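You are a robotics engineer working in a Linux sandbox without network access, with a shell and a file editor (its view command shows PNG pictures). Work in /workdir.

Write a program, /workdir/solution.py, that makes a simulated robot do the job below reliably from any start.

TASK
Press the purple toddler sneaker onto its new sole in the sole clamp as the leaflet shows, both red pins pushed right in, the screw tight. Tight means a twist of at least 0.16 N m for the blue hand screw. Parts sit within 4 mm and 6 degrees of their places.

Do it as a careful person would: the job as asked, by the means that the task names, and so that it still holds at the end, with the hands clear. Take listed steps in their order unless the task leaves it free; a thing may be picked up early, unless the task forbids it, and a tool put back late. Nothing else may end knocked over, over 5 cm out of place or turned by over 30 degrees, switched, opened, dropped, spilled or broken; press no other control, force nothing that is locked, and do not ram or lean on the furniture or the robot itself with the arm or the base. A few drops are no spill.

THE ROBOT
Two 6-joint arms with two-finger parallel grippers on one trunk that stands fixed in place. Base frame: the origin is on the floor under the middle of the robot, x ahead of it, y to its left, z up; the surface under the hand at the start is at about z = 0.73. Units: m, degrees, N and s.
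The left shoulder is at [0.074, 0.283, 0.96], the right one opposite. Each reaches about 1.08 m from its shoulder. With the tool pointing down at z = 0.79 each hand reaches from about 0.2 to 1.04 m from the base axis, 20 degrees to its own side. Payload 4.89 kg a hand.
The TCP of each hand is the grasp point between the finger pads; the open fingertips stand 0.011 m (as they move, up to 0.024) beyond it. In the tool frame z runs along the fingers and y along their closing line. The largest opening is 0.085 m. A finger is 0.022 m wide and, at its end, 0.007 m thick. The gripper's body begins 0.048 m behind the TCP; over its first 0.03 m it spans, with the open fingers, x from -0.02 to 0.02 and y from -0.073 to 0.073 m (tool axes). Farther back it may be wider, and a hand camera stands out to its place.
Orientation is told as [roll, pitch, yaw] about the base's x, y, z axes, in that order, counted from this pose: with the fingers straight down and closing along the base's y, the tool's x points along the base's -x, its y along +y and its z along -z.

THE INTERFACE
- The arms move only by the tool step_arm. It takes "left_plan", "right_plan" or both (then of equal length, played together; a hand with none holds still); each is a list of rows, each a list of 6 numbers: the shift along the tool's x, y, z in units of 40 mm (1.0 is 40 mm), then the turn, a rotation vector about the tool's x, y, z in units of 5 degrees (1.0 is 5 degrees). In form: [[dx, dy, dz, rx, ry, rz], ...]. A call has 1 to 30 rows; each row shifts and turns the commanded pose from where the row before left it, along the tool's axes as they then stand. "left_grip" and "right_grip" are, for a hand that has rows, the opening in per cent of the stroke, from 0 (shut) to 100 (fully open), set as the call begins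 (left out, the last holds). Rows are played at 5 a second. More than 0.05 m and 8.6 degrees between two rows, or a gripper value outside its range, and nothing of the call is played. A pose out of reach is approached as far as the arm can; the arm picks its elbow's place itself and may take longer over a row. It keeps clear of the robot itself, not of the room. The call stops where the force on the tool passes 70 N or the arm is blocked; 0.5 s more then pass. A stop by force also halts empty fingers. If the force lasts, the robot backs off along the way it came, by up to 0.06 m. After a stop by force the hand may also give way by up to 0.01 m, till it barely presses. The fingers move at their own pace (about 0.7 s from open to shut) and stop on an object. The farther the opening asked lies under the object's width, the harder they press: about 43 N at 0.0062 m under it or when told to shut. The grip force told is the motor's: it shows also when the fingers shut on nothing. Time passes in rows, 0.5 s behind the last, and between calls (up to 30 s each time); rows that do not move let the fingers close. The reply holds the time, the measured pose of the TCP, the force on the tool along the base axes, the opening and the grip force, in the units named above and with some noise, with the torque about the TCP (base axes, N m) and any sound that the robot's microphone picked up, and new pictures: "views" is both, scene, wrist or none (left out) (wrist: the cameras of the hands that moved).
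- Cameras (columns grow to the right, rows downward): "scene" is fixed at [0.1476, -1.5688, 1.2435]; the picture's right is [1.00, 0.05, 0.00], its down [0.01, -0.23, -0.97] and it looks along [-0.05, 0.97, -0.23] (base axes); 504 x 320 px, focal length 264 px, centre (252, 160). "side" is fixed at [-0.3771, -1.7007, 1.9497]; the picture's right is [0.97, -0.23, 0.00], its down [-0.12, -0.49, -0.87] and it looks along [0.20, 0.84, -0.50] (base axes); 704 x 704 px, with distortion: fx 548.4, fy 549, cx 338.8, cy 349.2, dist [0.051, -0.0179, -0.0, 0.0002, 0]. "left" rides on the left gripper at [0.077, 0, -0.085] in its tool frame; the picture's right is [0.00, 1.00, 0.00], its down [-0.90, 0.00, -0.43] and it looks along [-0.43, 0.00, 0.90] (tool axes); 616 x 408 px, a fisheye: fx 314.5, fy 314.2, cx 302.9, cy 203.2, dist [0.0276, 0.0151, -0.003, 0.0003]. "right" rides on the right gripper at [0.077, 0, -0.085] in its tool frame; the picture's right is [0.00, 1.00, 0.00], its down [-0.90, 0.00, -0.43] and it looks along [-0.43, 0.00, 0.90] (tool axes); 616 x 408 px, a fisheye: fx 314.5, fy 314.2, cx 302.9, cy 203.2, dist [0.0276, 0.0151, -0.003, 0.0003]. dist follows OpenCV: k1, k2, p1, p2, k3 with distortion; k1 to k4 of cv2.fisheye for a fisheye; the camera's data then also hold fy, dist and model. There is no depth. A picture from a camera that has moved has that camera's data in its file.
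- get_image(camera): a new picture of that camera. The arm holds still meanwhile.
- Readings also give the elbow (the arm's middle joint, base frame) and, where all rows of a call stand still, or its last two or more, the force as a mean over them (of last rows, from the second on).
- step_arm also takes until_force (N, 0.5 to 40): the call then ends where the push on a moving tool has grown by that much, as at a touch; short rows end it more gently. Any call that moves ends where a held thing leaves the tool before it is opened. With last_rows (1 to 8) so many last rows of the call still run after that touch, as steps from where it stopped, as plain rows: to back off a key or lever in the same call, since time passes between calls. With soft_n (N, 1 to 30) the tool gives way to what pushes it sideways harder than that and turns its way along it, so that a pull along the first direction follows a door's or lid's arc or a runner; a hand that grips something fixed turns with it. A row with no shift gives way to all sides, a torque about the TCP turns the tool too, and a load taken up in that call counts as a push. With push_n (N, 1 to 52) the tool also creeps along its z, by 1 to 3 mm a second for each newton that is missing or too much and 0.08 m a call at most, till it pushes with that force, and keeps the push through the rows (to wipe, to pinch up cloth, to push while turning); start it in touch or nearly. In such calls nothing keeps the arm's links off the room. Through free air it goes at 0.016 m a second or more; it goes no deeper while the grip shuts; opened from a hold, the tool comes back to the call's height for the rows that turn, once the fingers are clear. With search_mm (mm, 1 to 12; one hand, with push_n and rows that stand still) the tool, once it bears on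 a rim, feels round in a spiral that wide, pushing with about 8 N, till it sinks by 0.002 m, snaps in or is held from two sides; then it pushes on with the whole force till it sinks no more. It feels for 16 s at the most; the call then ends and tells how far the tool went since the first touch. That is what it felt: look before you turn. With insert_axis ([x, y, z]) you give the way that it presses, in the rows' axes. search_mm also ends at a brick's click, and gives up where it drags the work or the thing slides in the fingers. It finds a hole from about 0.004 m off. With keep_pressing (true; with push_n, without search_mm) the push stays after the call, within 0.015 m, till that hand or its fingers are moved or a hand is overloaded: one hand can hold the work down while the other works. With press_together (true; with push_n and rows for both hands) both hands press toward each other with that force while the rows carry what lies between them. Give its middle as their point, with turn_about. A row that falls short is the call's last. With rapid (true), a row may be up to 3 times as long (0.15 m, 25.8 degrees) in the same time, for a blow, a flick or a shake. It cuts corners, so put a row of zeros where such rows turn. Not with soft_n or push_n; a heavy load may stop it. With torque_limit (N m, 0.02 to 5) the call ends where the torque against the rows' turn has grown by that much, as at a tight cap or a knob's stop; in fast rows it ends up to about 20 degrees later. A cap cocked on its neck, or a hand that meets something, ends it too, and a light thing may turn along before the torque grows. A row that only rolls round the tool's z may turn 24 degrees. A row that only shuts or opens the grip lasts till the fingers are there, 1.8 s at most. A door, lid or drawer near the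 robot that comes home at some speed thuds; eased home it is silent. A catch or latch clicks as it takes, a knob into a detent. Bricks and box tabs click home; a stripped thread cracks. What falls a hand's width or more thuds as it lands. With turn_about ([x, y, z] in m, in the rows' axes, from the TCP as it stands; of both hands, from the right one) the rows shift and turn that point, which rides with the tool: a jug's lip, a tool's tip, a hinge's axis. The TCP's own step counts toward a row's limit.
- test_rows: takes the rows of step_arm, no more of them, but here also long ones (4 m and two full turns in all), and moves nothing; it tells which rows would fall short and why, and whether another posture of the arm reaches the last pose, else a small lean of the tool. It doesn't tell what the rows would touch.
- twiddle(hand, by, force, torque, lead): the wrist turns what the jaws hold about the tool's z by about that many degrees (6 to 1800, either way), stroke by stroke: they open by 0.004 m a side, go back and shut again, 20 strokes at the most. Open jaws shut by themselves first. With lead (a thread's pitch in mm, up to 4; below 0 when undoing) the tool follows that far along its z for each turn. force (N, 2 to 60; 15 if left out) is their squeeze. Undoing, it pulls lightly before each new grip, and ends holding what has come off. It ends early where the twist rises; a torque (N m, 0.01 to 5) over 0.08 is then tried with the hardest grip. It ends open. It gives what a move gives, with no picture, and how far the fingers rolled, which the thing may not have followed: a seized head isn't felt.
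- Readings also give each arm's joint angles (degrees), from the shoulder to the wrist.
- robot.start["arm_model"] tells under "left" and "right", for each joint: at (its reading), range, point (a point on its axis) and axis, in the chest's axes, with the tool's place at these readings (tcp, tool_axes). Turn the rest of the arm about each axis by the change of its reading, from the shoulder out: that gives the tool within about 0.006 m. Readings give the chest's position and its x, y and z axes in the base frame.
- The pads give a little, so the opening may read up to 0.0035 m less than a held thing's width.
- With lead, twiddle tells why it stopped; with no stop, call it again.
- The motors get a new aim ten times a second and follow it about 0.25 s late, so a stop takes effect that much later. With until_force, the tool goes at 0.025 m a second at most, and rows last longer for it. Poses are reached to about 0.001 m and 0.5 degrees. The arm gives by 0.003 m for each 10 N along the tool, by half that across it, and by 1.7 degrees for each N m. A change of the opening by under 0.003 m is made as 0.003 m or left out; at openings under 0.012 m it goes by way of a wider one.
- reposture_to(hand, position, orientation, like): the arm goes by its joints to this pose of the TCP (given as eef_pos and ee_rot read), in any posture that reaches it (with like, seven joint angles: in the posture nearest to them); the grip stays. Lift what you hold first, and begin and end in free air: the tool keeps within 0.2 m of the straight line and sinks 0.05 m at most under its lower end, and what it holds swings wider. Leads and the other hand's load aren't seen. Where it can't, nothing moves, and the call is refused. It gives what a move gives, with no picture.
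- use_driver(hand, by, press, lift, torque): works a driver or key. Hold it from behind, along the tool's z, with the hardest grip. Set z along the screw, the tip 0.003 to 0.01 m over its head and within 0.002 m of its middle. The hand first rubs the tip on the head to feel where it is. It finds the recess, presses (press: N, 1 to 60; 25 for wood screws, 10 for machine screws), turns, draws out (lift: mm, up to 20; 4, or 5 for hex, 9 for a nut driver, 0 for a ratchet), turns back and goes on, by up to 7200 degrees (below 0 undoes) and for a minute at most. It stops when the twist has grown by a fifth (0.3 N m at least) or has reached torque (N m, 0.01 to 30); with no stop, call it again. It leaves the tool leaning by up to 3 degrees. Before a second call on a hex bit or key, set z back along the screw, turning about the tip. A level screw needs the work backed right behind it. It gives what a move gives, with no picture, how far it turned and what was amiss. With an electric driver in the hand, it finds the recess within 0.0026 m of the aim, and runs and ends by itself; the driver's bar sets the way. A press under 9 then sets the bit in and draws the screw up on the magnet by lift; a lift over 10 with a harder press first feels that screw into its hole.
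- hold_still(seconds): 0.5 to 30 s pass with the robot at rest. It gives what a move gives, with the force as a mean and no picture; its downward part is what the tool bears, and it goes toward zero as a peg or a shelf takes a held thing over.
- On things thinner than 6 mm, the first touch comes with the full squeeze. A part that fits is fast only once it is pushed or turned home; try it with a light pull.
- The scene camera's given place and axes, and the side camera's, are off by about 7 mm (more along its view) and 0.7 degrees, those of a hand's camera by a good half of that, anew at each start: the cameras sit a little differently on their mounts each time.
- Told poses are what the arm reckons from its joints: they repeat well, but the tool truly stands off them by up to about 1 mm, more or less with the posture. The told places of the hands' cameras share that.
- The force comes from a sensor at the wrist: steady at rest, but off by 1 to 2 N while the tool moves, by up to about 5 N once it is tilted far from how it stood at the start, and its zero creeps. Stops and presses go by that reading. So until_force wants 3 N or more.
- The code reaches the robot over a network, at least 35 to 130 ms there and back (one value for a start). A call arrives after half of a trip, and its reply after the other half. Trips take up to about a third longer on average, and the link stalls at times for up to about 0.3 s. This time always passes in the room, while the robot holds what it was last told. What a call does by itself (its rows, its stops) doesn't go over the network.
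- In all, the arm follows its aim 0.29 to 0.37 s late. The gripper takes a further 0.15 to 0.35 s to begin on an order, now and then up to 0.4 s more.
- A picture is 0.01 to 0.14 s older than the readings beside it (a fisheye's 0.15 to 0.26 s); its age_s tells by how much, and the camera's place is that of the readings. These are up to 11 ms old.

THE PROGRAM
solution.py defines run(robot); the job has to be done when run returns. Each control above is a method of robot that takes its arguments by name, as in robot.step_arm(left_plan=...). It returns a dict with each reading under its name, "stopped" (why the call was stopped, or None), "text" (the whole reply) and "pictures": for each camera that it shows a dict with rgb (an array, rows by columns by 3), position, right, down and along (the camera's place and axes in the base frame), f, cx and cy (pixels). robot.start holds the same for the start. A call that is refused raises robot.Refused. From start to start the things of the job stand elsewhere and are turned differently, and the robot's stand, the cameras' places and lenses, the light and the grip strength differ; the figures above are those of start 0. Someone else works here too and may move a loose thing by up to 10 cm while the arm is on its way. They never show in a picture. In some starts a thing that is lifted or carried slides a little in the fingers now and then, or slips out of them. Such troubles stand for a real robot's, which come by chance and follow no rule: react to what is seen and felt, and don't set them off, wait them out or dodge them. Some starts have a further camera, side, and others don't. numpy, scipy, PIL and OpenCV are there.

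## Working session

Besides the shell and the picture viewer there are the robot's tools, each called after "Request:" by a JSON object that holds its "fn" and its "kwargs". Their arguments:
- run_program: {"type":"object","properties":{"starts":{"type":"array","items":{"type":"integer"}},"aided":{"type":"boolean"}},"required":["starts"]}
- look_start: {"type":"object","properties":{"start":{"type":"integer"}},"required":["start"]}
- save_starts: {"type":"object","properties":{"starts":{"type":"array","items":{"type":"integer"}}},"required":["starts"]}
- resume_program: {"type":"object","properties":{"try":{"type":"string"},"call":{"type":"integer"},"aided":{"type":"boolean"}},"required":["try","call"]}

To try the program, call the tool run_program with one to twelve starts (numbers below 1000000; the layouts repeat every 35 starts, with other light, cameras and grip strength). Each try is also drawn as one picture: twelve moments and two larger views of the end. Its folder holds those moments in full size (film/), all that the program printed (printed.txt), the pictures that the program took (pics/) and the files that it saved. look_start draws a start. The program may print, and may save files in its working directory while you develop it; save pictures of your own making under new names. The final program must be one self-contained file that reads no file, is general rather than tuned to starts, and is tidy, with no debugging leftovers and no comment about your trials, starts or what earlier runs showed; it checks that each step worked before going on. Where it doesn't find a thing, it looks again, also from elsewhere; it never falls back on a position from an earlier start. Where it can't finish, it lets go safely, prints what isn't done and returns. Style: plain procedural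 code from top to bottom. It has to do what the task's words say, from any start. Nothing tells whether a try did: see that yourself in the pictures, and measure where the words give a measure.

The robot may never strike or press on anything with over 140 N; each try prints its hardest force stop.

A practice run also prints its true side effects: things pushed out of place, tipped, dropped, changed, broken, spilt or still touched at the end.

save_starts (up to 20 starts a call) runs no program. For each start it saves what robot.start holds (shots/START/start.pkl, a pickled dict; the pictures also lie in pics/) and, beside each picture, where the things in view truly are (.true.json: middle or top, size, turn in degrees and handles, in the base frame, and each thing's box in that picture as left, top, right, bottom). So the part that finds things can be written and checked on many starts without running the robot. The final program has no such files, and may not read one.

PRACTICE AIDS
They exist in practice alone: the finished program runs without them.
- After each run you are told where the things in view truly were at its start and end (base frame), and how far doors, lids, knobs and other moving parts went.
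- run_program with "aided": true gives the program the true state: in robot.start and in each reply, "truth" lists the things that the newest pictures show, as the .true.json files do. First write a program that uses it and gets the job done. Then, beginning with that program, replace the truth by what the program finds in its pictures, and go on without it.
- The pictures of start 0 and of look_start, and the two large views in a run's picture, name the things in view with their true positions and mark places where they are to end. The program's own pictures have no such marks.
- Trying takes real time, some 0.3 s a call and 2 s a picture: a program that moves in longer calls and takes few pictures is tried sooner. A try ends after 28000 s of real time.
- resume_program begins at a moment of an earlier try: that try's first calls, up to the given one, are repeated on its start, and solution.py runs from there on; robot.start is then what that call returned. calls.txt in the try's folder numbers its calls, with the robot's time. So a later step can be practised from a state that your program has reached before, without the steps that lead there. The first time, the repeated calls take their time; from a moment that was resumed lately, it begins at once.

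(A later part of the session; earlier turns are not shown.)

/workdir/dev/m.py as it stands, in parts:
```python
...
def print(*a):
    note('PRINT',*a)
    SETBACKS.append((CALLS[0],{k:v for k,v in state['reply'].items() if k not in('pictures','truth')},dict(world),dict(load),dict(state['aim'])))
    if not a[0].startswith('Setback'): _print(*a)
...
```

Request:
{"fn": "run_program", "kwargs": {"starts": [124,125,126,127,128,129,130,131,132,133,134,135], "aided": false}}

```text
start 124: the program ran to its end; ended at 1076 s after 361 calls; force stops 0; side effects: none; picture: runs/046_start124/film.png
truly, at the start (base frame, m): shaped foam pad middle [0.756, 0.332, 0.735], turned 95.0 degrees; small white sole middle [0.854, 0.179, 0.735], turned 173.0 degrees; purple toddler sneaker middle [0.721, -0.261, 0.758], turned -175.0 degrees; wooden pressing block middle [0.864, -0.229, 0.765], turned -54.0 degrees; cross beam middle [0.728, -0.031, 0.745], turned 92.0 degrees; red lock pin middle [0.688, 0.157, 0.739], turned 174.0 degrees; red lock pin middle [0.649, -0.016, 0.739], turned 80.0 degrees; blue hand screw middle [1.047, -0.305, 0.742], turned 177.0 degrees
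truly, at the end (base frame, m): shaped foam pad middle [0.861, -0.019, 0.751], turned -89.0 degrees; small white sole middle [0.86, -0.02, 0.761], turned -90.0 degrees; purple toddler sneaker middle [0.861, -0.019, 0.794], turned -92.0 degrees; wooden pressing block middle [0.86, 0.021, 0.809], turned -90.0 degrees; cross beam middle [0.86, -0.02, 0.869], turned -90.0 degrees; red lock pin middle [0.856, 0.1, 0.865], turned -90.0 degrees; red lock pin middle [0.855, -0.14, 0.865], turned -90.0 degrees; blue hand screw middle [0.86, 0.021, 0.881], turned 96.0 degrees; small polishing brush middle [0.74, 0.465, 0.741], turned 0.0 degrees; blue kit box inner wall middle [0.653, 0.7, 0.731], turned to 0.0 degrees (shut 90.0, open 0.0); blue kit box front wall middle [0.704, 0.7, 0.731], turned to -0.0 degrees (shut 90.0, open 0.0); blue kit box right side middle [0.793, 0.581, 0.731], turned to 0.0 degrees (shut 90.0, open 0.0)
truly, parts that move: blue kit box right front ear turns from 90 (shut) to 0 (open) degrees: -0 at the start, -0 to -0 on the way, -0 at the end; blue kit box inner wall turns from 90 (shut) to 0 (open) degrees: 0 at the start, 0 to 0 on the way, 0 at the end; blue kit box wall top turns from 90 (shut) to 0 (open) degrees: -0 at the start, -0 to -0 on the way, -0 at the end; blue kit box front wall turns from 90 (shut) to 0 (open) degrees: -0 at the start, -0 to -0 on the way, -0 at the end; blue kit box right side turns from 90 (shut) to 0 (open) degrees: 0 at the start, 0 to 0 on the way, 0 at the end; blue kit box right back ear turns from 90 (shut) to 0 (open) degrees: 0 at the start, 0 to 0 on the way, 0 at the end; blue kit box right lid wing turns from 90 (shut) to 0 (open) degrees: 0 at the start, 0 to 0 on the way, 0 at the end; blue kit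 box back wall turns from 90 (shut) to 0 (open) degrees: -0 at the start, -0 to -0 on the way, -0 at the end
Done: the sneaker is pressed onto its sole, both pins are in and the screw is tight.

start 125: the program ran to its end; ended at 1292 s after 458 calls; force stops 0; side effects: none; picture: runs/046_start125/film.png
truly, at the start (base frame, m): shaped foam pad middle [0.911, 0.361, 0.735], turned -108.0 degrees; small white sole middle [0.909, 0.165, 0.735], turned -10.0 degrees; purple toddler sneaker middle [0.768, -0.232, 0.758], turned -1.0 degrees; wooden pressing block middle [0.927, -0.207, 0.765], turned 107.0 degrees; cross beam middle [0.68, 0.057, 0.745], turned 97.0 degrees; red lock pin middle [0.77, 0.038, 0.739], turned -26.0 degrees; red lock pin middle [0.783, -0.123, 0.739], turned -158.0 degrees; blue hand screw middle [1.035, -0.337, 0.742], turned -91.0 degrees
truly, at the end (base frame, m): shaped foam pad middle [0.86, -0.019, 0.751], turned -90.0 degrees; small white sole middle [0.861, -0.019, 0.761], turned -90.0 degrees; purple toddler sneaker middle [0.86, -0.02, 0.794], turned -91.0 degrees; wooden pressing block middle [0.86, 0.021, 0.809], turned 91.0 degrees; cross beam middle [0.86, -0.02, 0.869], turned -90.0 degrees; red lock pin middle [0.856, 0.1, 0.865], turned -90.0 degrees; red lock pin middle [0.855, -0.14, 0.865], turned -90.0 degrees; blue hand screw middle [0.86, 0.021, 0.881], turned 159.0 degrees; small polishing brush middle [0.74, 0.465, 0.741], turned 0.0 degrees; blue kit box right front ear middle [0.702, 0.581, 0.731], turned to -0.0 degrees (shut 90.0, open 0.0); blue kit box inner wall middle [0.653, 0.7, 0.731], turned to 0.0 degrees (shut 90.0, open 0.0); blue kit box wall top middle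 [0.678, 0.7, 0.731], turned to -0.0 degrees (shut 90.0, open 0.0); blue kit box front wall middle [0.704, 0.7, 0.731], turned to -0.0 degrees (shut 90.0, open 0.0); blue kit box right side middle [0.793, 0.581, 0.731], turned to 0.0 degrees (shut 90.0, open 0.0)
truly, parts that move: blue kit box right front ear turns from 90 (shut) to 0 (open) degrees: -0 at the start, -0 to -0 on the way, -0 at the end; blue kit box inner wall turns from 90 (shut) to 0 (open) degrees: 0 at the start, 0 to 0 on the way, 0 at the end; blue kit box wall top turns from 90 (shut) to 0 (open) degrees: -0 at the start, -0 to -0 on the way, -0 at the end; blue kit box front wall turns from 90 (shut) to 0 (open) degrees: -0 at the start, -0 to -0 on the way, -0 at the end; blue kit box right side turns from 90 (shut) to 0 (open) degrees: 0 at the start, 0 to 0 on the way, 0 at the end; blue kit box right back ear turns from 90 (shut) to 0 (open) degrees: 0 at the start, 0 to 0 on the way, 0 at the end; blue kit box right lid wing turns from 90 (shut) to 0 (open) degrees: 0 at the start, 0 to 0 on the way, 0 at the end; blue kit box back wall turns from 90 (shut) to 0 (open) degrees: -0 at the start, -0 to -0 on the way, -0 at the end
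Setback: the second pin does not go in
Done: the sneaker is pressed onto its sole, both pins are in and the screw is tight.

start 126: the program ran to its end; ended at 1093 s after 368 calls; force stops 0; side effects: none; picture: runs/046_start126/film.png
truly, at the start (base frame, m): shaped foam pad middle [0.783, 0.433, 0.735], turned -173.0 degrees; small white sole middle [0.819, 0.296, 0.735], turned 6.0 degrees; purple toddler sneaker middle [0.759, -0.089, 0.758], turned 84.0 degrees; wooden pressing block middle [0.964, -0.158, 0.765], turned -40.0 degrees; cross beam middle [0.673, 0.039, 0.745], turned 87.0 degrees; red lock pin middle [0.638, 0.294, 0.739], turned 79.0 degrees; red lock pin middle [0.662, -0.147, 0.739], turned 168.0 degrees; blue hand screw middle [0.83, -0.243, 0.742], turned -120.0 degrees; left cream footbed middle [0.875, -0.41, 0.734], turned 0.0 degrees
truly, at the end (base frame, m): shaped foam pad middle [0.861, 0.08, 0.751], turned -91.0 degrees; small white sole middle [0.861, 0.08, 0.761], turned -90.0 degrees; purple toddler sneaker middle [0.86, 0.079, 0.794], turned -92.0 degrees; wooden pressing block middle [0.861, 0.121, 0.809], turned 90.0 degrees; cross beam middle [0.86, 0.08, 0.869], turned -90.0 degrees; red lock pin middle [0.856, 0.201, 0.865], turned -90.0 degrees; red lock pin middle [0.855, -0.04, 0.865], turned -90.0 degrees; blue hand screw middle [0.86, 0.121, 0.881], turned -172.0 degrees; small polishing brush middle [0.74, 0.565, 0.741], turned 0.0 degrees; blue kit box right front ear middle [0.702, 0.681, 0.731], turned to -0.0 degrees (shut 90.0, open 0.0); blue kit box right side middle [0.793, 0.681, 0.731], turned to 0.0 degrees (shut 90.0, open 0.0)
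truly, parts that move: blue kit box right front ear turns from 90 (shut) to 0 (open) degrees: -0 at the start, -0 to -0 on the way, -0 at the end; blue kit box right side turns from 90 (shut) to 0 (open) degrees: 0 at the start, 0 to 0 on the way, 0 at the end; blue kit box right back ear turns from 90 (shut) to 0 (open) degrees: 0 at the start, 0 to 0 on the way, 0 at the end; blue kit box right lid wing turns from 90 (shut) to 0 (open) degrees: 0 at the start, 0 to 0 on the way, 0 at the end; blue kit box back wall turns from 90 (shut) to 0 (open) degrees: -0 at the start, -0 to -0 on the way, -0 at the end; blue kit box front wall turns from 90 (shut) to 0 (open) degrees: -0 at the start, -0 to -0 on the way, -0 at the end; blue kit box inner wall turns from 90 (shut) to 0 (open) degrees: 0 at the start, 0 to 0 on the way, 0 at the end
Setback: the fingers did not get round the pad
Done: the sneaker is pressed onto its sole, both pins are in and the screw is tight.

start 127: the program ran to its end; ended at 1133 s after 377 calls; force stops 0; side effects: none; picture: runs/046_start127/film.png
truly, at the start (base frame, m): shaped foam pad middle [0.776, 0.34, 0.735], turned -112.0 degrees; small white sole middle [0.842, 0.186, 0.735], turned -5.0 degrees; purple toddler sneaker middle [0.816, -0.228, 0.758], turned 4.0 degrees; wooden pressing block middle [0.779, -0.047, 0.765], turned -53.0 degrees; cross beam middle [0.725, -0.02, 0.745], turned -90.0 degrees; red lock pin middle [0.652, 0.063, 0.739], turned 120.0 degrees; red lock pin middle [0.659, -0.287, 0.739], turned 144.0 degrees; blue hand screw middle [0.972, -0.258, 0.742], turned 102.0 degrees
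truly, at the end (base frame, m): shaped foam pad middle [0.86, -0.019, 0.751], turned -91.0 degrees; small white sole middle [0.86, -0.02, 0.761], turned -90.0 degrees; purple toddler sneaker middle [0.86, -0.019, 0.794], turned -91.0 degrees; wooden pressing block middle [0.858, 0.021, 0.809], turned 90.0 degrees; cross beam middle [0.86, -0.019, 0.869], turned -90.0 degrees; red lock pin middle [0.855, 0.1, 0.865], turned -90.0 degrees; red lock pin middle [0.855, -0.14, 0.865], turned -90.0 degrees; blue hand screw middle [0.86, 0.022, 0.881], turned 98.0 degrees; small polishing brush middle [0.74, 0.465, 0.741], turned 0.0 degrees; blue kit box right front ear middle [0.702, 0.581, 0.731], turned to -0.0 degrees (shut 90.0, open 0.0); blue kit box inner wall middle [0.653, 0.7, 0.731], turned to 0.0 degrees (shut 90.0, open 0.0); blue kit box wall top middle [0.678, 0.7, 0.731], turned to -0.0 degrees (shut 90.0, open 0.0); blue kit box front wall middle [0.704, 0.7, 0.731], turned to -0.0 degrees (shut 90.0, open 0.0); blue kit box right side middle [0.793, 0.581, 0.731], turned to 0.0 degrees (shut 90.0, open 0.0)
truly, parts that move: blue kit box right front ear turns from 90 (shut) to 0 (open) degrees: -0 at the start, -0 to -0 on the way, -0 at the end; blue kit box inner wall turns from 90 (shut) to 0 (open) degrees: 0 at the start, 0 to 0 on the way, 0 at the end; blue kit box wall top turns from 90 (shut) to 0 (open) degrees: -0 at the start, -0 to -0 on the way, -0 at the end; blue kit box front wall turns from 90 (shut) to 0 (open) degrees: -0 at the start, -0 to -0 on the way, -0 at the end; blue kit box right side turns from 90 (shut) to 0 (open) degrees: 0 at the start, 0 to 0 on the way, 0 at the end; blue kit box right back ear turns from 90 (shut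) to 0 (open) degrees: 0 at the start, 0 to 0 on the way, 0 at the end; blue kit box right lid wing turns from 90 (shut) to 0 (open) degrees: 0 at the start, 0 to 0 on the way, 0 at the end; blue kit box back wall turns from 90 (shut) to 0 (open) degrees: -0 at the start, -0 to -0 on the way, -0 at the end
Setback: the sole has shifted too far in the fingers
Done: the sneaker is pressed onto its sole, both pins are in and the screw is tight.

start 128: the program ran to its end; ended at 1154 s after 388 calls; force stops 0; side effects: none; picture: runs/046_start128/film.png
truly, at the start (base frame, m): shaped foam pad middle [0.814, 0.344, 0.735], turned 9.0 degrees; small white sole middle [0.764, 0.17, 0.735], turned 6.0 degrees; purple toddler sneaker middle [0.869, -0.206, 0.758], turned -169.0 degrees; wooden pressing block middle [0.761, -0.328, 0.765], turned 170.0 degrees; cross beam middle [0.716, -0.046, 0.745], turned -91.0 degrees; red lock pin middle [0.66, -0.029, 0.739], turned 167.0 degrees; red lock pin middle [0.636, -0.357, 0.739], turned 121.0 degrees; blue hand screw middle [1.02, -0.369, 0.742], turned 68.0 degrees
truly, at the end (base frame, m): shaped foam pad middle [0.861, -0.021, 0.751], turned -90.0 degrees; small white sole middle [0.861, -0.02, 0.761], turned -90.0 degrees; purple toddler sneaker middle [0.86, -0.02, 0.794], turned -91.0 degrees; wooden pressing block middle [0.859, 0.021, 0.809], turned -89.0 degrees; cross beam middle [0.86, -0.019, 0.869], turned -90.0 degrees; red lock pin middle [0.855, 0.1, 0.865], turned -90.0 degrees; red lock pin middle [0.855, -0.14, 0.865], turned -90.0 degrees; blue hand screw middle [0.86, 0.022, 0.881], turned 44.0 degrees; small polishing brush middle [0.74, 0.465, 0.741],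 turned 0.0 degrees; blue kit box right front ear middle [0.702, 0.581, 0.731], turned to -0.0 degrees (shut 90.0, open 0.0); blue kit box inner wall middle [0.653, 0.7, 0.731], turned to 0.0 degrees (shut 90.0, open 0.0); blue kit box wall top middle [0.678, 0.7, 0.731], turned to -0.0 degrees (shut 90.0, open 0.0); blue kit box front wall middle [0.704, 0.7, 0.731], turned to -0.0 degrees (shut 90.0, open 0.0); blue kit box right side middle [0.793, 0.581, 0.731], turned to 0.0 degrees (shut 90.0, open 0.0)
truly, parts that move: blue kit box right front ear turns from 90 (shut) to 0 (open) degrees: -0 at the start, -0 to -0 on the way, -0 at the end; blue kit box inner wall turns from 90 (shut) to 0 (open) degrees: 0 at the start, 0 to 0 on the way, 0 at the end; blue kit box wall top turns from 90 (shut) to 0 (open) degrees: -0 at the start, -0 to -0 on the way, -0 at the end; blue kit box front wall turns from 90 (shut) to 0 (open) degrees: -0 at the start, -0 to -0 on the way, -0 at the end; blue kit box right side turns from 90 (shut) to 0 (open) degrees: 0 at the start, 0 to 0 on the way, 0 at the end; blue kit box right back ear turns from 90 (shut) to 0 (open) degrees: 0 at the start, 0 to 0 on the way, 0 at the end; blue kit box right lid wing turns from 90 (shut) to 0 (open) degrees: 0 at the start, 0 to 0 on the way, 0 at the end; blue kit box back wall turns from 90 (shut) to 0 (open) degrees: -0 at the start, -0 to -0 on the way, -0 at the end
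Setback: there is no free way for the right hand
Done: the sneaker is pressed onto its sole, both pins are in and the screw is tight.

start 129: the program ran to its end; ended at 1248 s after 412 calls; force stops 0; side effects: none; picture: runs/046_start129/film.png
truly, at the start (base frame, m): shaped foam pad middle [0.788, 0.391, 0.735], turned 131.0 degrees; small white sole middle [0.848, 0.211, 0.735], turned 2.0 degrees; purple toddler sneaker middle [0.773, -0.17, 0.758], turned -7.0 degrees; wooden pressing block middle [0.694, -0.28, 0.765], turned 165.0 degrees; cross beam middle [0.716, 0.028, 0.745], turned -91.0 degrees; red lock pin middle [0.638, 0.319, 0.739], turned -15.0 degrees; red lock pin middle [0.642, -0.199, 0.739], turned -1.0 degrees; blue hand screw middle [0.925, -0.26, 0.766], turned -145.0 degrees; small polishing brush middle [0.74, 0.515, 0.741], turned 0.0 degrees
truly, at the end (base frame, m): shaped foam pad middle [0.86, 0.029, 0.751], turned -91.0 degrees; small white sole middle [0.86, 0.03, 0.761], turned -90.0 degrees; purple toddler sneaker middle [0.86, 0.031, 0.794], turned -91.0 degrees; wooden pressing block middle [0.858, 0.072, 0.809], turned 90.0 degrees; cross beam middle [0.86, 0.03, 0.869], turned -90.0 degrees; red lock pin middle [0.856, 0.151, 0.865], turned -90.0 degrees; red lock pin middle [0.855, -0.089, 0.865], turned -90.0 degrees; blue hand screw middle [0.86, 0.071, 0.881], turned -50.0 degrees; small polishing brush middle [0.74, 0.515, 0.741], turned 0.0 degrees; blue kit box right front ear middle [0.702, 0.631, 0.731], turned to -0.0 degrees (shut 90.0, open 0.0); blue kit box inner wall middle [0.653, 0.75, 0.731], turned to 0.0 degrees (shut 90.0, open 0.0); blue kit box right side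 middle [0.793, 0.631, 0.731], turned to 0.0 degrees (shut 90.0, open 0.0); blue kit box wall top middle [0.678, 0.75, 0.731], turned to -0.0 degrees (shut 90.0, open 0.0); blue kit box front wall middle [0.704, 0.75, 0.731], turned to -0.0 degrees (shut 90.0, open 0.0)
truly, parts that move: blue kit box right front ear turns from 90 (shut) to 0 (open) degrees: -0 at the start, -0 to -0 on the way, -0 at the end; blue kit box inner wall turns from 90 (shut) to 0 (open) degrees: 0 at the start, 0 to 0 on the way, 0 at the end; blue kit box right side turns from 90 (shut) to 0 (open) degrees: 0 at the start, 0 to 0 on the way, 0 at the end; blue kit box wall top turns from 90 (shut) to 0 (open) degrees: -0 at the start, -0 to -0 on the way, -0 at the end; blue kit box front wall turns from 90 (shut) to 0 (open) degrees: -0 at the start, -0 to -0 on the way, -0 at the end; blue kit box right back ear turns from 90 (shut) to 0 (open) degrees: 0 at the start, 0 to 0 on the way, 0 at the end; blue kit box right lid wing turns from 90 (shut) to 0 (open) degrees: 0 at the start, 0 to 0 on the way, 0 at the end; blue kit box back wall turns from 90 (shut) to 0 (open) degrees: -0 at the start, -0 to -0 on the way, -0 at the end
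Setback: stopped in row 3 (right hand): the held thing left the tool; the commanded pose is now the measured one
Done: the sneaker is pressed onto its sole, both pins are in and the screw is tight.

start 130: the program ran to its end; ended at 1049 s after 346 calls; force stops 0; side effects: none; picture: runs/046_start130/film.png
truly, at the start (base frame, m): shaped foam pad middle [0.8, 0.379, 0.735], turned -1.0 degrees; small white sole middle [0.755, 0.194, 0.735], turned 0.0 degrees; purple toddler sneaker middle [0.827, -0.241, 0.758], turned 7.0 degrees; wooden pressing block middle [0.819, -0.339, 0.765], turned 59.0 degrees; cross beam middle [0.766, 0.005, 0.745], turned -93.0 degrees; red lock pin middle [0.694, 0.098, 0.739], turned -57.0 degrees; red lock pin middle [0.664, -0.166, 0.739], turned 89.0 degrees; blue hand screw middle [1.001, -0.269, 0.742], turned 168.0 degrees; small polishing brush middle [0.74, 0.465, 0.741], turned 0.0 degrees
truly, at the end (base frame, m): shaped foam pad middle [0.86, -0.02, 0.751], turned -91.0 degrees; small white sole middle [0.861, -0.021, 0.761], turned -90.0 degrees; purple toddler sneaker middle [0.861, -0.02, 0.794], turned -92.0 degrees; wooden pressing block middle [0.859, 0.02, 0.809], turned -89.0 degrees; cross beam middle [0.86, -0.02, 0.869], turned -90.0 degrees; red lock pin middle [0.856, 0.1, 0.865], turned -90.0 degrees; red lock pin middle [0.855, -0.14, 0.865], turned -90.0 degrees; blue hand screw middle [0.86, 0.021, 0.881], turned 96.0 degrees; small polishing brush middle [0.74, 0.465, 0.741], turned 0.0 degrees; blue kit box right front ear middle [0.702, 0.581, 0.731], turned to -0.0 degrees (shut 90.0, open 0.0); blue kit box inner wall middle [0.653, 0.7, 0.731], turned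 to 0.0 degrees (shut 90.0, open 0.0); blue kit box wall top middle [0.678, 0.7, 0.731], turned to -0.0 degrees (shut 90.0, open 0.0); blue kit box front wall middle [0.704, 0.7, 0.731], turned to -0.0 degrees (shut 90.0, open 0.0); blue kit box right side middle [0.793, 0.581, 0.731], turned to 0.0 degrees (shut 90.0, open 0.0)
truly, parts that move: blue kit box right front ear turns from 90 (shut) to 0 (open) degrees: -0 at the start, -0 to -0 on the way, -0 at the end; blue kit box inner wall turns from 90 (shut) to 0 (open) degrees: 0 at the start, 0 to 0 on the way, 0 at the end; blue kit box wall top turns from 90 (shut) to 0 (open) degrees: -0 at the start, -0 to -0 on the way, -0 at the end; blue kit box front wall turns from 90 (shut) to 0 (open) degrees: -0 at the start, -0 to -0 on the way, -0 at the end; blue kit box right side turns from 90 (shut) to 0 (open) degrees: 0 at the start, 0 to 0 on the way, 0 at the end; blue kit box right back ear turns from 90 (shut) to 0 (open) degrees: 0 at the start, 0 to 0 on the way, 0 at the end; blue kit box right lid wing turns from 90 (shut) to 0 (open) degrees: 0 at the start, 0 to 0 on the way, 0 at the end
Setback: the first pin is no longer where it was
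Done: the sneaker is pressed onto its sole, both pins are in and the screw is tight.

start 131: the program ran to its end; ended at 1148 s after 378 calls; force stops 0; side effects: none; picture: runs/046_start131/film.png
truly, at the start (base frame, m): shaped foam pad middle [0.73, 0.331, 0.735], turned -158.0 degrees; small white sole middle [0.713, 0.178, 0.735], turned -3.0 degrees; purple toddler sneaker middle [0.825, -0.215, 0.758], turned -12.0 degrees; wooden pressing block middle [0.812, -0.312, 0.765], turned 66.0 degrees; cross beam middle [0.759, -0.017, 0.745], turned -97.0 degrees; red lock pin middle [0.657, -0.034, 0.739], turned 99.0 degrees; red lock pin middle [0.675, -0.297, 0.739], turned 84.0 degrees; blue hand screw middle [0.981, -0.321, 0.742], turned 94.0 degrees
truly, at the end (base frame, m): shaped foam pad middle [0.861, -0.02, 0.751], turned -90.0 degrees; small white sole middle [0.861, -0.02, 0.761], turned -90.0 degrees; purple toddler sneaker middle [0.861, -0.02, 0.794], turned -91.0 degrees; wooden pressing block middle [0.86, 0.021, 0.809], turned -90.0 degrees; cross beam middle [0.86, -0.021, 0.869], turned -90.0 degrees; red lock pin middle [0.856, 0.1, 0.865], turned -90.0 degrees; red lock pin middle [0.855, -0.141, 0.865], turned -90.0 degrees; blue hand screw middle [0.86, 0.02, 0.881], turned -170.0 degrees; small polishing brush middle [0.74, 0.465, 0.741], turned 0.0 degrees; blue kit box inner wall middle [0.653, 0.7, 0.731], turned to 0.0 degrees (shut 90.0, open 0.0); blue kit box front wall middle [0.704, 0.7, 0.731], turned to -0.0 degrees (shut 90.0, open 0.0); blue kit box right side middle [0.793, 0.581, 0.731], turned to 0.0 degrees (shut 90.0, open 0.0)
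truly, parts that move: blue kit box right front ear turns from 90 (shut) to 0 (open) degrees: -0 at the start, -0 to -0 on the way, -0 at the end; blue kit box inner wall turns from 90 (shut) to 0 (open) degrees: 0 at the start, 0 to 0 on the way, 0 at the end; blue kit box wall top turns from 90 (shut) to 0 (open) degrees: -0 at the start, -0 to -0 on the way, -0 at the end; blue kit box front wall turns from 90 (shut) to 0 (open) degrees: -0 at the start, -0 to -0 on the way, -0 at the end; blue kit box right side turns from 90 (shut) to 0 (open) degrees: 0 at the start, 0 to 0 on the way, 0 at the end; blue kit box right back ear turns from 90 (shut) to 0 (open) degrees: 0 at the start, 0 to 0 on the way, 0 at the end; blue kit box right lid wing turns from 90 (shut) to 0 (open) degrees: 0 at the start, 0 to 0 on the way, 0 at the end
Setback: the fingers did not get round the screw
Done: the sneaker is pressed onto its sole, both pins are in and the screw is tight.

start 132: the program ran to its end; ended at 1366 s after 442 calls; force stops 0; side effects: none; picture: runs/046_start132/film.png
truly, at the start (base frame, m): shaped foam pad middle [0.791, 0.347, 0.735], turned -147.0 degrees; small white sole middle [0.867, 0.208, 0.735], turned -4.0 degrees; purple toddler sneaker middle [0.809, -0.233, 0.758], turned -7.0 degrees; wooden pressing block middle [0.945, -0.377, 0.765], turned -138.0 degrees; cross beam middle [0.665, -0.314, 0.745], turned -90.0 degrees; red lock pin middle [0.68, 0.201, 0.739], turned 138.0 degrees; red lock pin middle [0.722, 0.009, 0.739], turned 2.0 degrees; blue hand screw middle [0.972, -0.272, 0.742], turned -22.0 degrees
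truly, at the end (base frame, m): shaped foam pad middle [0.861, -0.019, 0.751], turned -90.0 degrees; small white sole middle [0.861, -0.02, 0.761], turned -90.0 degrees; purple toddler sneaker middle [0.861, -0.02, 0.794], turned -92.0 degrees; wooden pressing block middle [0.86, 0.02, 0.809], turned -89.0 degrees; cross beam middle [0.86, -0.021, 0.869], turned -90.0 degrees; red lock pin middle [0.856, 0.1, 0.865], turned 90.0 degrees; red lock pin middle [0.855, -0.14, 0.865], turned -90.0 degrees; blue hand screw middle [0.86, 0.02, 0.881], turned 96.0 degrees; small polishing brush middle [0.74, 0.465, 0.741], turned 0.0 degrees; blue kit box right front ear middle [0.702, 0.581, 0.731], turned to -0.0 degrees (shut 90.0, open 0.0); blue kit box inner wall middle [0.653, 0.7, 0.731], turned to 0.0 degrees (shut 90.0, open 0.0); blue kit box wall top middle [0.678, 0.7, 0.731], turned to -0.0 degrees (shut 90.0, open 0.0); blue kit box front wall middle [0.704, 0.7, 0.731], turned to -0.0 degrees (shut 90.0, open 0.0); blue kit box right side middle [0.793, 0.581, 0.731], turned to 0.0 degrees (shut 90.0, open 0.0)
truly, parts that move: blue kit box right front ear turns from 90 (shut) to 0 (open) degrees: -0 at the start, -0 to -0 on the way, -0 at the end; blue kit box inner wall turns from 90 (shut) to 0 (open) degrees: 0 at the start, 0 to 0 on the way, 0 at the end; blue kit box wall top turns from 90 (shut) to 0 (open) degrees: -0 at the start, -0 to -0 on the way, -0 at the end; blue kit box front wall turns from 90 (shut) to 0 (open) degrees: -0 at the start, -0 to -0 on the way, -0 at the end; blue kit box right side turns from 90 (shut) to 0 (open) degrees: 0 at the start, 0 to 0 on the way, 0 at the end; blue kit box right back ear turns from 90 (shut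) to 0 (open) degrees: 0 at the start, 0 to 0 on the way, 0 at the end; blue kit box right lid wing turns from 90 (shut) to 0 (open) degrees: 0 at the start, 0 to 0 on the way, 0 at the end; blue kit box back wall turns from 90 (shut) to 0 (open) degrees: -0 at the start, -0 to -0 on the way, -0 at the end
Setback: stopped in row 6 (left hand): the held thing left the tool; the commanded pose is now the measured one
Setback: stopped in row 10 (left hand): the held thing left the tool; the commanded pose is now the measured one
Setback: stopped in row 13 (left hand): the held thing left the tool; the commanded pose is now the measured one
Done: the sneaker is pressed onto its sole, both pins are in and the screw is tight.

start 133: the program ran to its end; ended at 1115 s after 374 calls; force stops 0; side effects: none; picture: runs/046_start133/film.png
truly, at the start (base frame, m): shaped foam pad middle [0.884, 0.367, 0.735], turned -173.0 degrees; small white sole middle [0.802, 0.181, 0.735], turned 2.0 degrees; purple toddler sneaker middle [0.761, -0.281, 0.758], turned -153.0 degrees; wooden pressing block middle [1.009, -0.224, 0.765], turned 137.0 degrees; cross beam middle [0.745, -0.04, 0.745], turned -100.0 degrees; red lock pin middle [0.639, 0.111, 0.739], turned -163.0 degrees; red lock pin middle [0.656, -0.056, 0.739], turned -128.0 degrees; blue hand screw middle [0.952, -0.314, 0.742], turned -150.0 degrees
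truly, at the end (base frame, m): shaped foam pad middle [0.861, -0.021, 0.751], turned -91.0 degrees; small white sole middle [0.861, -0.02, 0.761], turned -90.0 degrees; purple toddler sneaker middle [0.86, -0.021, 0.794], turned -91.0 degrees; wooden pressing block middle [0.858, 0.022, 0.809], turned -89.0 degrees; cross beam middle [0.86, -0.02, 0.869], turned -90.0 degrees; red lock pin middle [0.855, 0.1, 0.865], turned -90.0 degrees; red lock pin middle [0.855, -0.14, 0.865], turned -90.0 degrees; blue hand screw middle [0.86, 0.021, 0.881], turned 95.0 degrees; small polishing brush middle [0.74, 0.465, 0.741], turned 0.0 degrees; blue kit box right front ear middle [0.702, 0.581, 0.731], turned to -0.0 degrees (shut 90.0, open 0.0); blue kit box inner wall middle [0.653, 0.7, 0.731], turned to 0.0 degrees (shut 90.0, open 0.0); blue kit box wall top middle [0.678, 0.7, 0.731], turned to -0.0 degrees (shut 90.0, open 0.0); blue kit box front wall middle [0.704, 0.7, 0.731], turned to -0.0 degrees (shut 90.0, open 0.0); blue kit box right side middle [0.793, 0.581, 0.731], turned to 0.0 degrees (shut 90.0, open 0.0)
truly, parts that move: blue kit box right front ear turns from 90 (shut) to 0 (open) degrees: -0 at the start, -0 to -0 on the way, -0 at the end; blue kit box inner wall turns from 90 (shut) to 0 (open) degrees: 0 at the start, 0 to 0 on the way, 0 at the end; blue kit box wall top turns from 90 (shut) to 0 (open) degrees: -0 at the start, -0 to -0 on the way, -0 at the end; blue kit box front wall turns from 90 (shut) to 0 (open) degrees: -0 at the start, -0 to -0 on the way, -0 at the end; blue kit box right side turns from 90 (shut) to 0 (open) degrees: 0 at the start, 0 to 0 on the way, 0 at the end; blue kit box right back ear turns from 90 (shut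) to 0 (open) degrees: 0 at the start, 0 to 0 on the way, 0 at the end; blue kit box right lid wing turns from 90 (shut) to 0 (open) degrees: 0 at the start, 0 to 0 on the way, 0 at the end; blue kit box back wall turns from 90 (shut) to 0 (open) degrees: -0 at the start, -0 to -0 on the way, -0 at the end
Setback: the pad is no longer where it was
Setback: stopped in row 6 (right hand): the held thing left the tool; the commanded pose is now the measured one
Done: the sneaker is pressed onto its sole, both pins are in and the screw is tight.

start 134: the program ran to its end; ended at 1095 s after 362 calls; force stops 0; side effects: none; picture: runs/046_start134/film.png
truly, at the start (base frame, m): shaped foam pad middle [0.782, 0.327, 0.735], turned -25.0 degrees; small white sole middle [0.761, 0.197, 0.735], turned 0.0 degrees; purple toddler sneaker middle [0.887, -0.221, 0.758], turned 2.0 degrees; wooden pressing block middle [1.051, -0.286, 0.765], turned 92.0 degrees; cross beam middle [0.755, -0.038, 0.745], turned -83.0 degrees; red lock pin middle [0.67, 0.062, 0.739], turned 27.0 degrees; red lock pin middle [0.666, -0.041, 0.739], turned -6.0 degrees; blue hand screw middle [0.799, -0.349, 0.742], turned 52.0 degrees
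truly, at the end (base frame, m): shaped foam pad middle [0.861, -0.019, 0.751], turned -90.0 degrees; small white sole middle [0.861, -0.021, 0.761], turned -90.0 degrees; purple toddler sneaker middle [0.861, -0.019, 0.794], turned -90.0 degrees; wooden pressing block middle [0.859, 0.021, 0.809], turned -89.0 degrees; cross beam middle [0.86, -0.02, 0.869], turned -90.0 degrees; red lock pin middle [0.855, 0.1, 0.865], turned -90.0 degrees; red lock pin middle [0.855, -0.14, 0.865], turned -90.0 degrees; blue hand screw middle [0.86, 0.021, 0.881], turned 99.0 degrees; small polishing brush middle [0.74, 0.465, 0.741], turned 0.0 degrees; blue kit box right front ear middle [0.702, 0.581, 0.731], turned to -0.0 degrees (shut 90.0, open 0.0); blue kit box inner wall middle [0.653, 0.7, 0.731], turned to 0.0 degrees (shut 90.0, open 0.0); blue kit box wall top middle [0.678, 0.7, 0.731], turned to -0.0 degrees (shut 90.0, open 0.0); blue kit box front wall middle [0.704, 0.7, 0.731], turned to -0.0 degrees (shut 90.0, open 0.0); blue kit box right side middle [0.793, 0.581, 0.731], turned to 0.0 degrees (shut 90.0, open 0.0)
truly, parts that move: blue kit box right front ear turns from 90 (shut) to 0 (open) degrees: -0 at the start, -0 to -0 on the way, -0 at the end; blue kit box inner wall turns from 90 (shut) to 0 (open) degrees: 0 at the start, 0 to 0 on the way, 0 at the end; blue kit box wall top turns from 90 (shut) to 0 (open) degrees: -0 at the start, -0 to -0 on the way, -0 at the end; blue kit box front wall turns from 90 (shut) to 0 (open) degrees: -0 at the start, -0 to -0 on the way, -0 at the end; blue kit box right side turns from 90 (shut) to 0 (open) degrees: 0 at the start, 0 to 0 on the way, 0 at the end; blue kit box right back ear turns from 90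 (shut) to 0 (open) degrees: 0 at the start, 0 to 0 on the way, 0 at the end; blue kit box right lid wing turns from 90 (shut) to 0 (open) degrees: 0 at the start, 0 to 0 on the way, 0 at the end
Done: the sneaker is pressed onto its sole, both pins are in and the screw is tight.

start 135: the program ran to its end; ended at 1490 s after 459 calls; force stops 0; side effects: none; picture: runs/046_start135/film.png
truly, at the start (base frame, m): shaped foam pad middle [0.939, 0.387, 0.735], turned 113.0 degrees; small white sole middle [0.811, 0.197, 0.735], turned -3.0 degrees; purple toddler sneaker middle [0.869, -0.223, 0.758], turned -10.0 degrees; wooden pressing block middle [0.639, -0.099, 0.765], turned -84.0 degrees; cross beam middle [0.723, -0.022, 0.745], turned -100.0 degrees; red lock pin middle [0.66, 0.22, 0.739], turned 146.0 degrees; red lock pin middle [0.685, -0.2, 0.739], turned -60.0 degrees; blue hand screw middle [0.765, -0.331, 0.742], turned 53.0 degrees
truly, at the end (base frame, m): shaped foam pad middle [0.86, -0.02, 0.751], turned -90.0 degrees; small white sole middle [0.862, -0.02, 0.761], turned -90.0 degrees; purple toddler sneaker middle [0.86, -0.02, 0.794], turned -91.0 degrees; wooden pressing block middle [0.86, 0.02, 0.809], turned 89.0 degrees; cross beam middle [0.86, -0.021, 0.869], turned -90.0 degrees; red lock pin middle [0.856, 0.099, 0.865], turned -90.0 degrees; red lock pin middle [0.855, -0.141, 0.865], turned -90.0 degrees; blue hand screw middle [0.86, 0.02, 0.881], turned 68.0 degrees; small polishing brush middle [0.74, 0.465, 0.741], turned 0.0 degrees; blue kit box right front ear middle [0.702, 0.581, 0.731], turned to -0.0 degrees (shut 90.0, open 0.0); blue kit box inner wall middle [0.653, 0.7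, 0.731], turned to 0.0 degrees (shut 90.0, open 0.0); blue kit box wall top middle [0.678, 0.7, 0.731], turned to -0.0 degrees (shut 90.0, open 0.0); blue kit box front wall middle [0.704, 0.7, 0.731], turned to -0.0 degrees (shut 90.0, open 0.0); blue kit box right side middle [0.793, 0.581, 0.731], turned to 0.0 degrees (shut 90.0, open 0.0)
truly, parts that move: blue kit box right front ear turns from 90 (shut) to 0 (open) degrees: -0 at the start, -0 to -0 on the way, -0 at the end; blue kit box inner wall turns from 90 (shut) to 0 (open) degrees: 0 at the start, 0 to 0 on the way, 0 at the end; blue kit box wall top turns from 90 (shut) to 0 (open) degrees: -0 at the start, -0 to -0 on the way, -0 at the end; blue kit box front wall turns from 90 (shut) to 0 (open) degrees: -0 at the start, -0 to -0 on the way, -0 at the end; blue kit box right side turns from 90 (shut) to 0 (open) degrees: 0 at the start, 0 to 0 on the way, 0 at the end; blue kit box right back ear turns from 90 (shut) to 0 (open) degrees: 0 at the start, 0 to 0 on the way, 0 at the end; blue kit box right lid wing turns from 90 (shut) to 0 (open) degrees: 0 at the start, 0 to 0 on the way, 0 at the end; blue kit box lid turns from 90 (shut) to 0 (open) degrees: -0 at the start, -0 to -0 on the way, -0 at the end
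Setback: the sole is no longer where it was
Setback: the sneaker has shifted too far in the fingers
Setback: stopped in row 3 (right hand): the held thing left the tool; the commanded pose is now the measured one
Done: the sneaker is pressed onto its sole, both pins are in and the screw is tight.
```

```bash
cd /workdir && ls runs/046_start132/pics | grep png | tail -4; ls runs/046_start125/pics | grep png | wc -l; python - <<'E'
import glob,cv2,numpy as np
p=sorted(glob.glob('runs/046_start132/pics/*.png'))
sel=p[-4:]
ims=[cv2.imread(x) for x in sel]
cv2.imwrite('/tmp/e132.png',np.vstack([np.hstack(ims[:2]),np.hstack(ims[2:])]))
p=sorted(glob.glob('runs/046_start125/pics/*.png'))
print(' '.join(x.split('/')[-1][:5] for x in p[70:]))
E
```

```text
417_left.png
418_right.png
487_left.png
488_right.png
158
219_l 226_l 227_r 229_l 230_r 236_l 237_r 241_l 242_r 248_l 251_l 253_l 258_l 259_r 261_l 262_r 267_l 268_r 273_l 274_r 279_r 282_r 284_r 290_l 291_r 293_l 294_r 297_l 298_r 300_l 301_r 304_l 305_r 307_l 308_r 311_l 312_r 315_l 316_r 319_l 320_r 322_l 323_r 326_l 327_r 329_l 330_r 333_l 334_r 336_l 337_r 340_l 341_r 343_l 344_r 348_l 349_r 351_l 352_r 355_l 356_r 371_r 373_r 375_r 380_r 383_r 385_r 390_l 391_r 393_l 394_r 400_l 401_r 405_l 406_r 411_r 414_r 416_r 422_l 423_r 425_l 426_r 430_l 431_r 434_l 435_r 504_l 505_r
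```

View /tmp/e132.png

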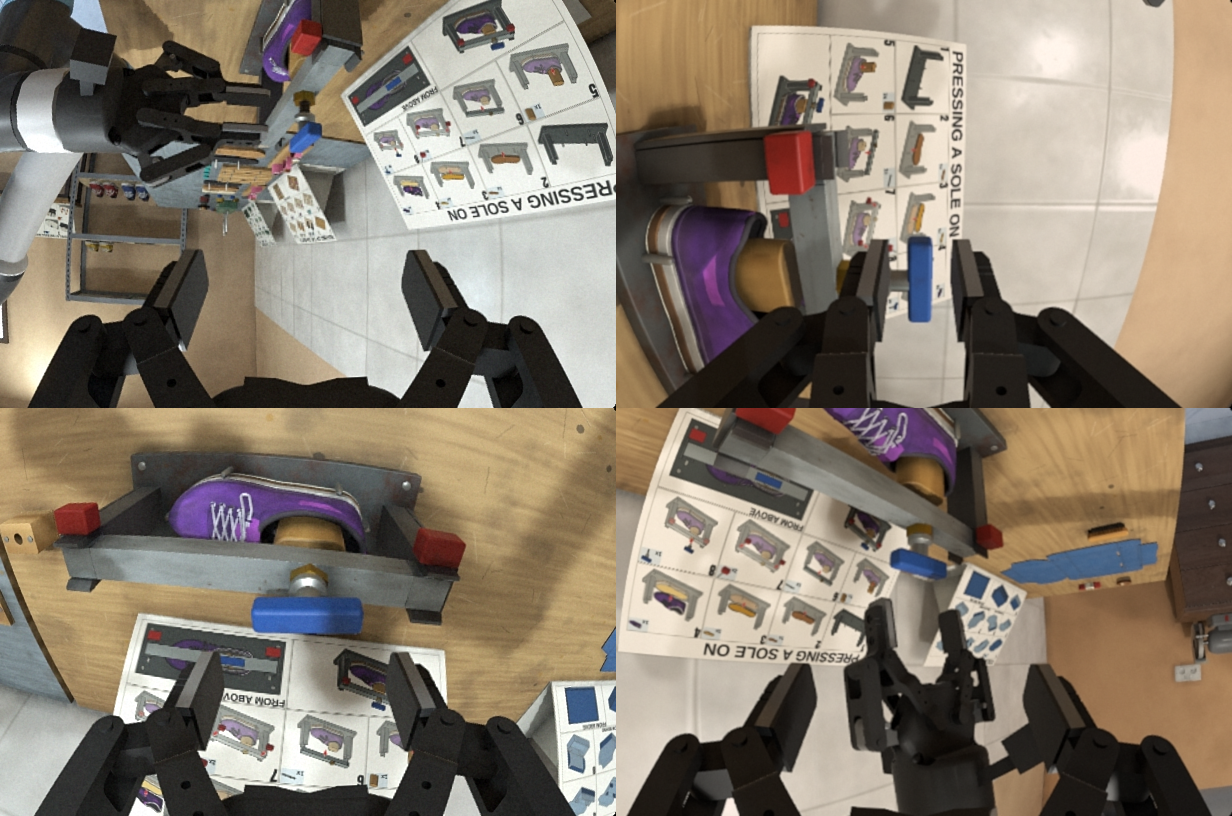

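```bash
cd /workdir && md5sum solution.py && cmp solution.py runs/046_start125/solution.py; python - <<'E'
import glob,cv2,numpy as np
d='runs/046_start125/pics/'
sel=['293_left','294_right','297_left','298_right','504_left','505_right']
ims=[cv2.imread(d+x+'.png') for x in sel]
print([i is not None for i in ims])
cv2.imwrite('/tmp/e125.png',np.vstack([np.hstack(ims[i:i+2]) for i in (0,2,4)]))
E
for d in runs/035_* runs/046_*; do echo $(basename $d) $(grep -c "left the tool" $d/printed.txt) $(grep -c "shifted" $d/printed.txt) $(grep -c "get round" $d/printed.txt) $(grep -c "no longer" $d/printed.txt) $(grep -c "^Done" $d/printed.txt); done | awk '{print; for(i=2;i<=6;i++){s[i]+=$i; n[i]+=($i>0)}} END{for(i=2;i<=6;i++) printf "%d in %d tries; ", s[i], n[i]; print ""}' | tail -1
```

```text
418aa142a7ecf293c22ac32a5f5ccddc  solution.py
[True, True, True, True, True, True]
15 in 8 tries; 2 in 2 tries; 4 in 4 tries; 5 in 4 tries; 24 in 24 tries; 
```

View /tmp/e125.png

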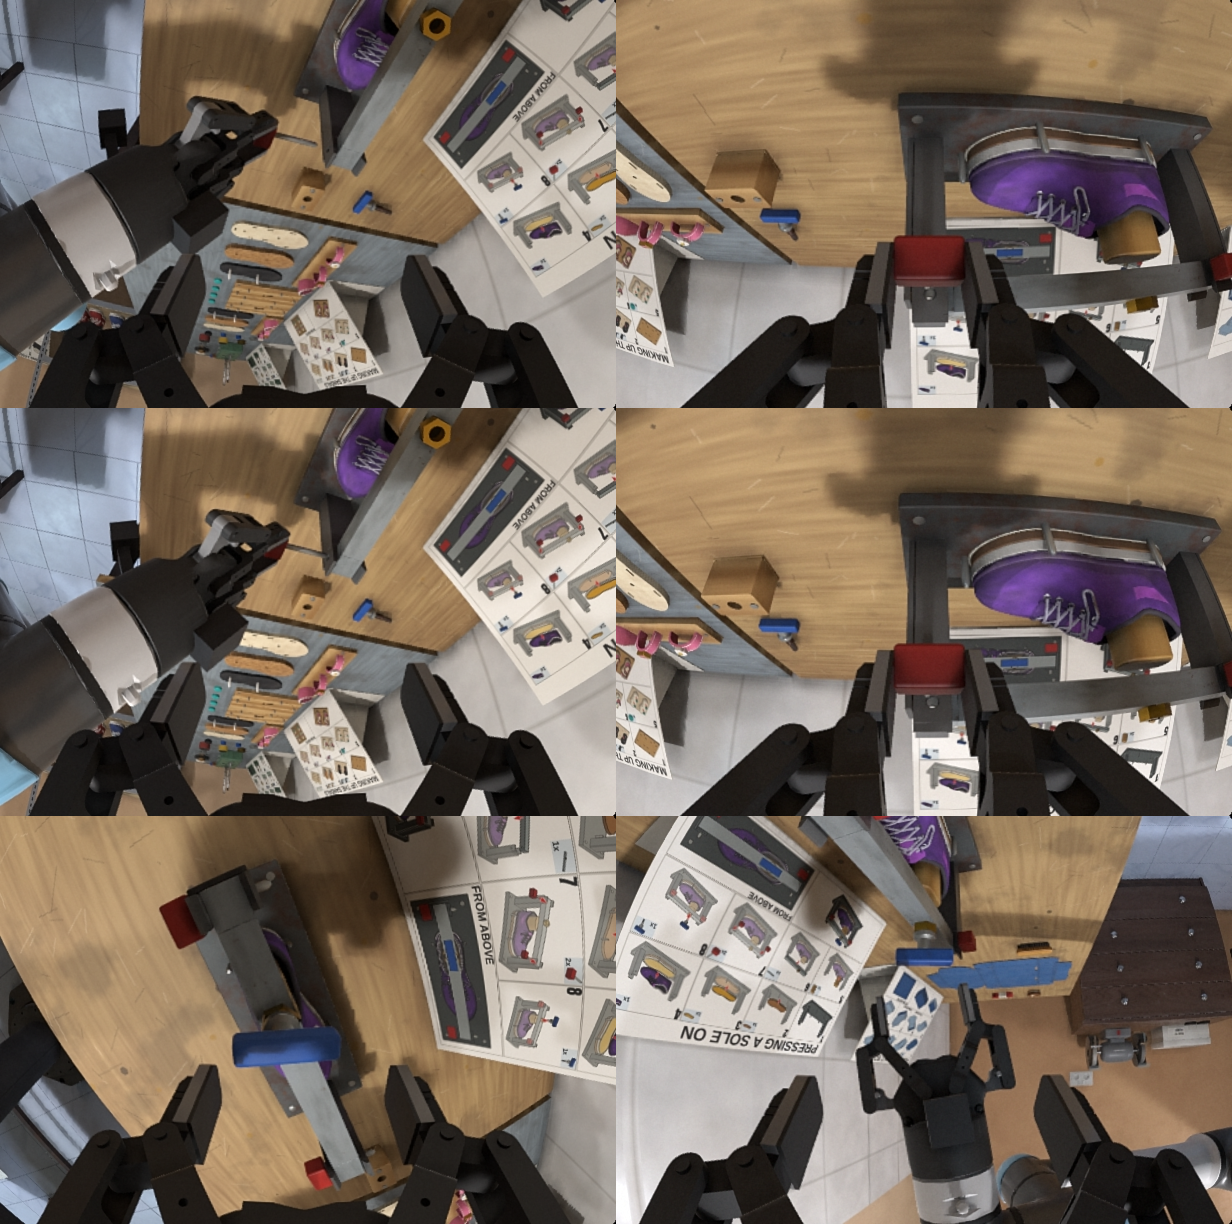

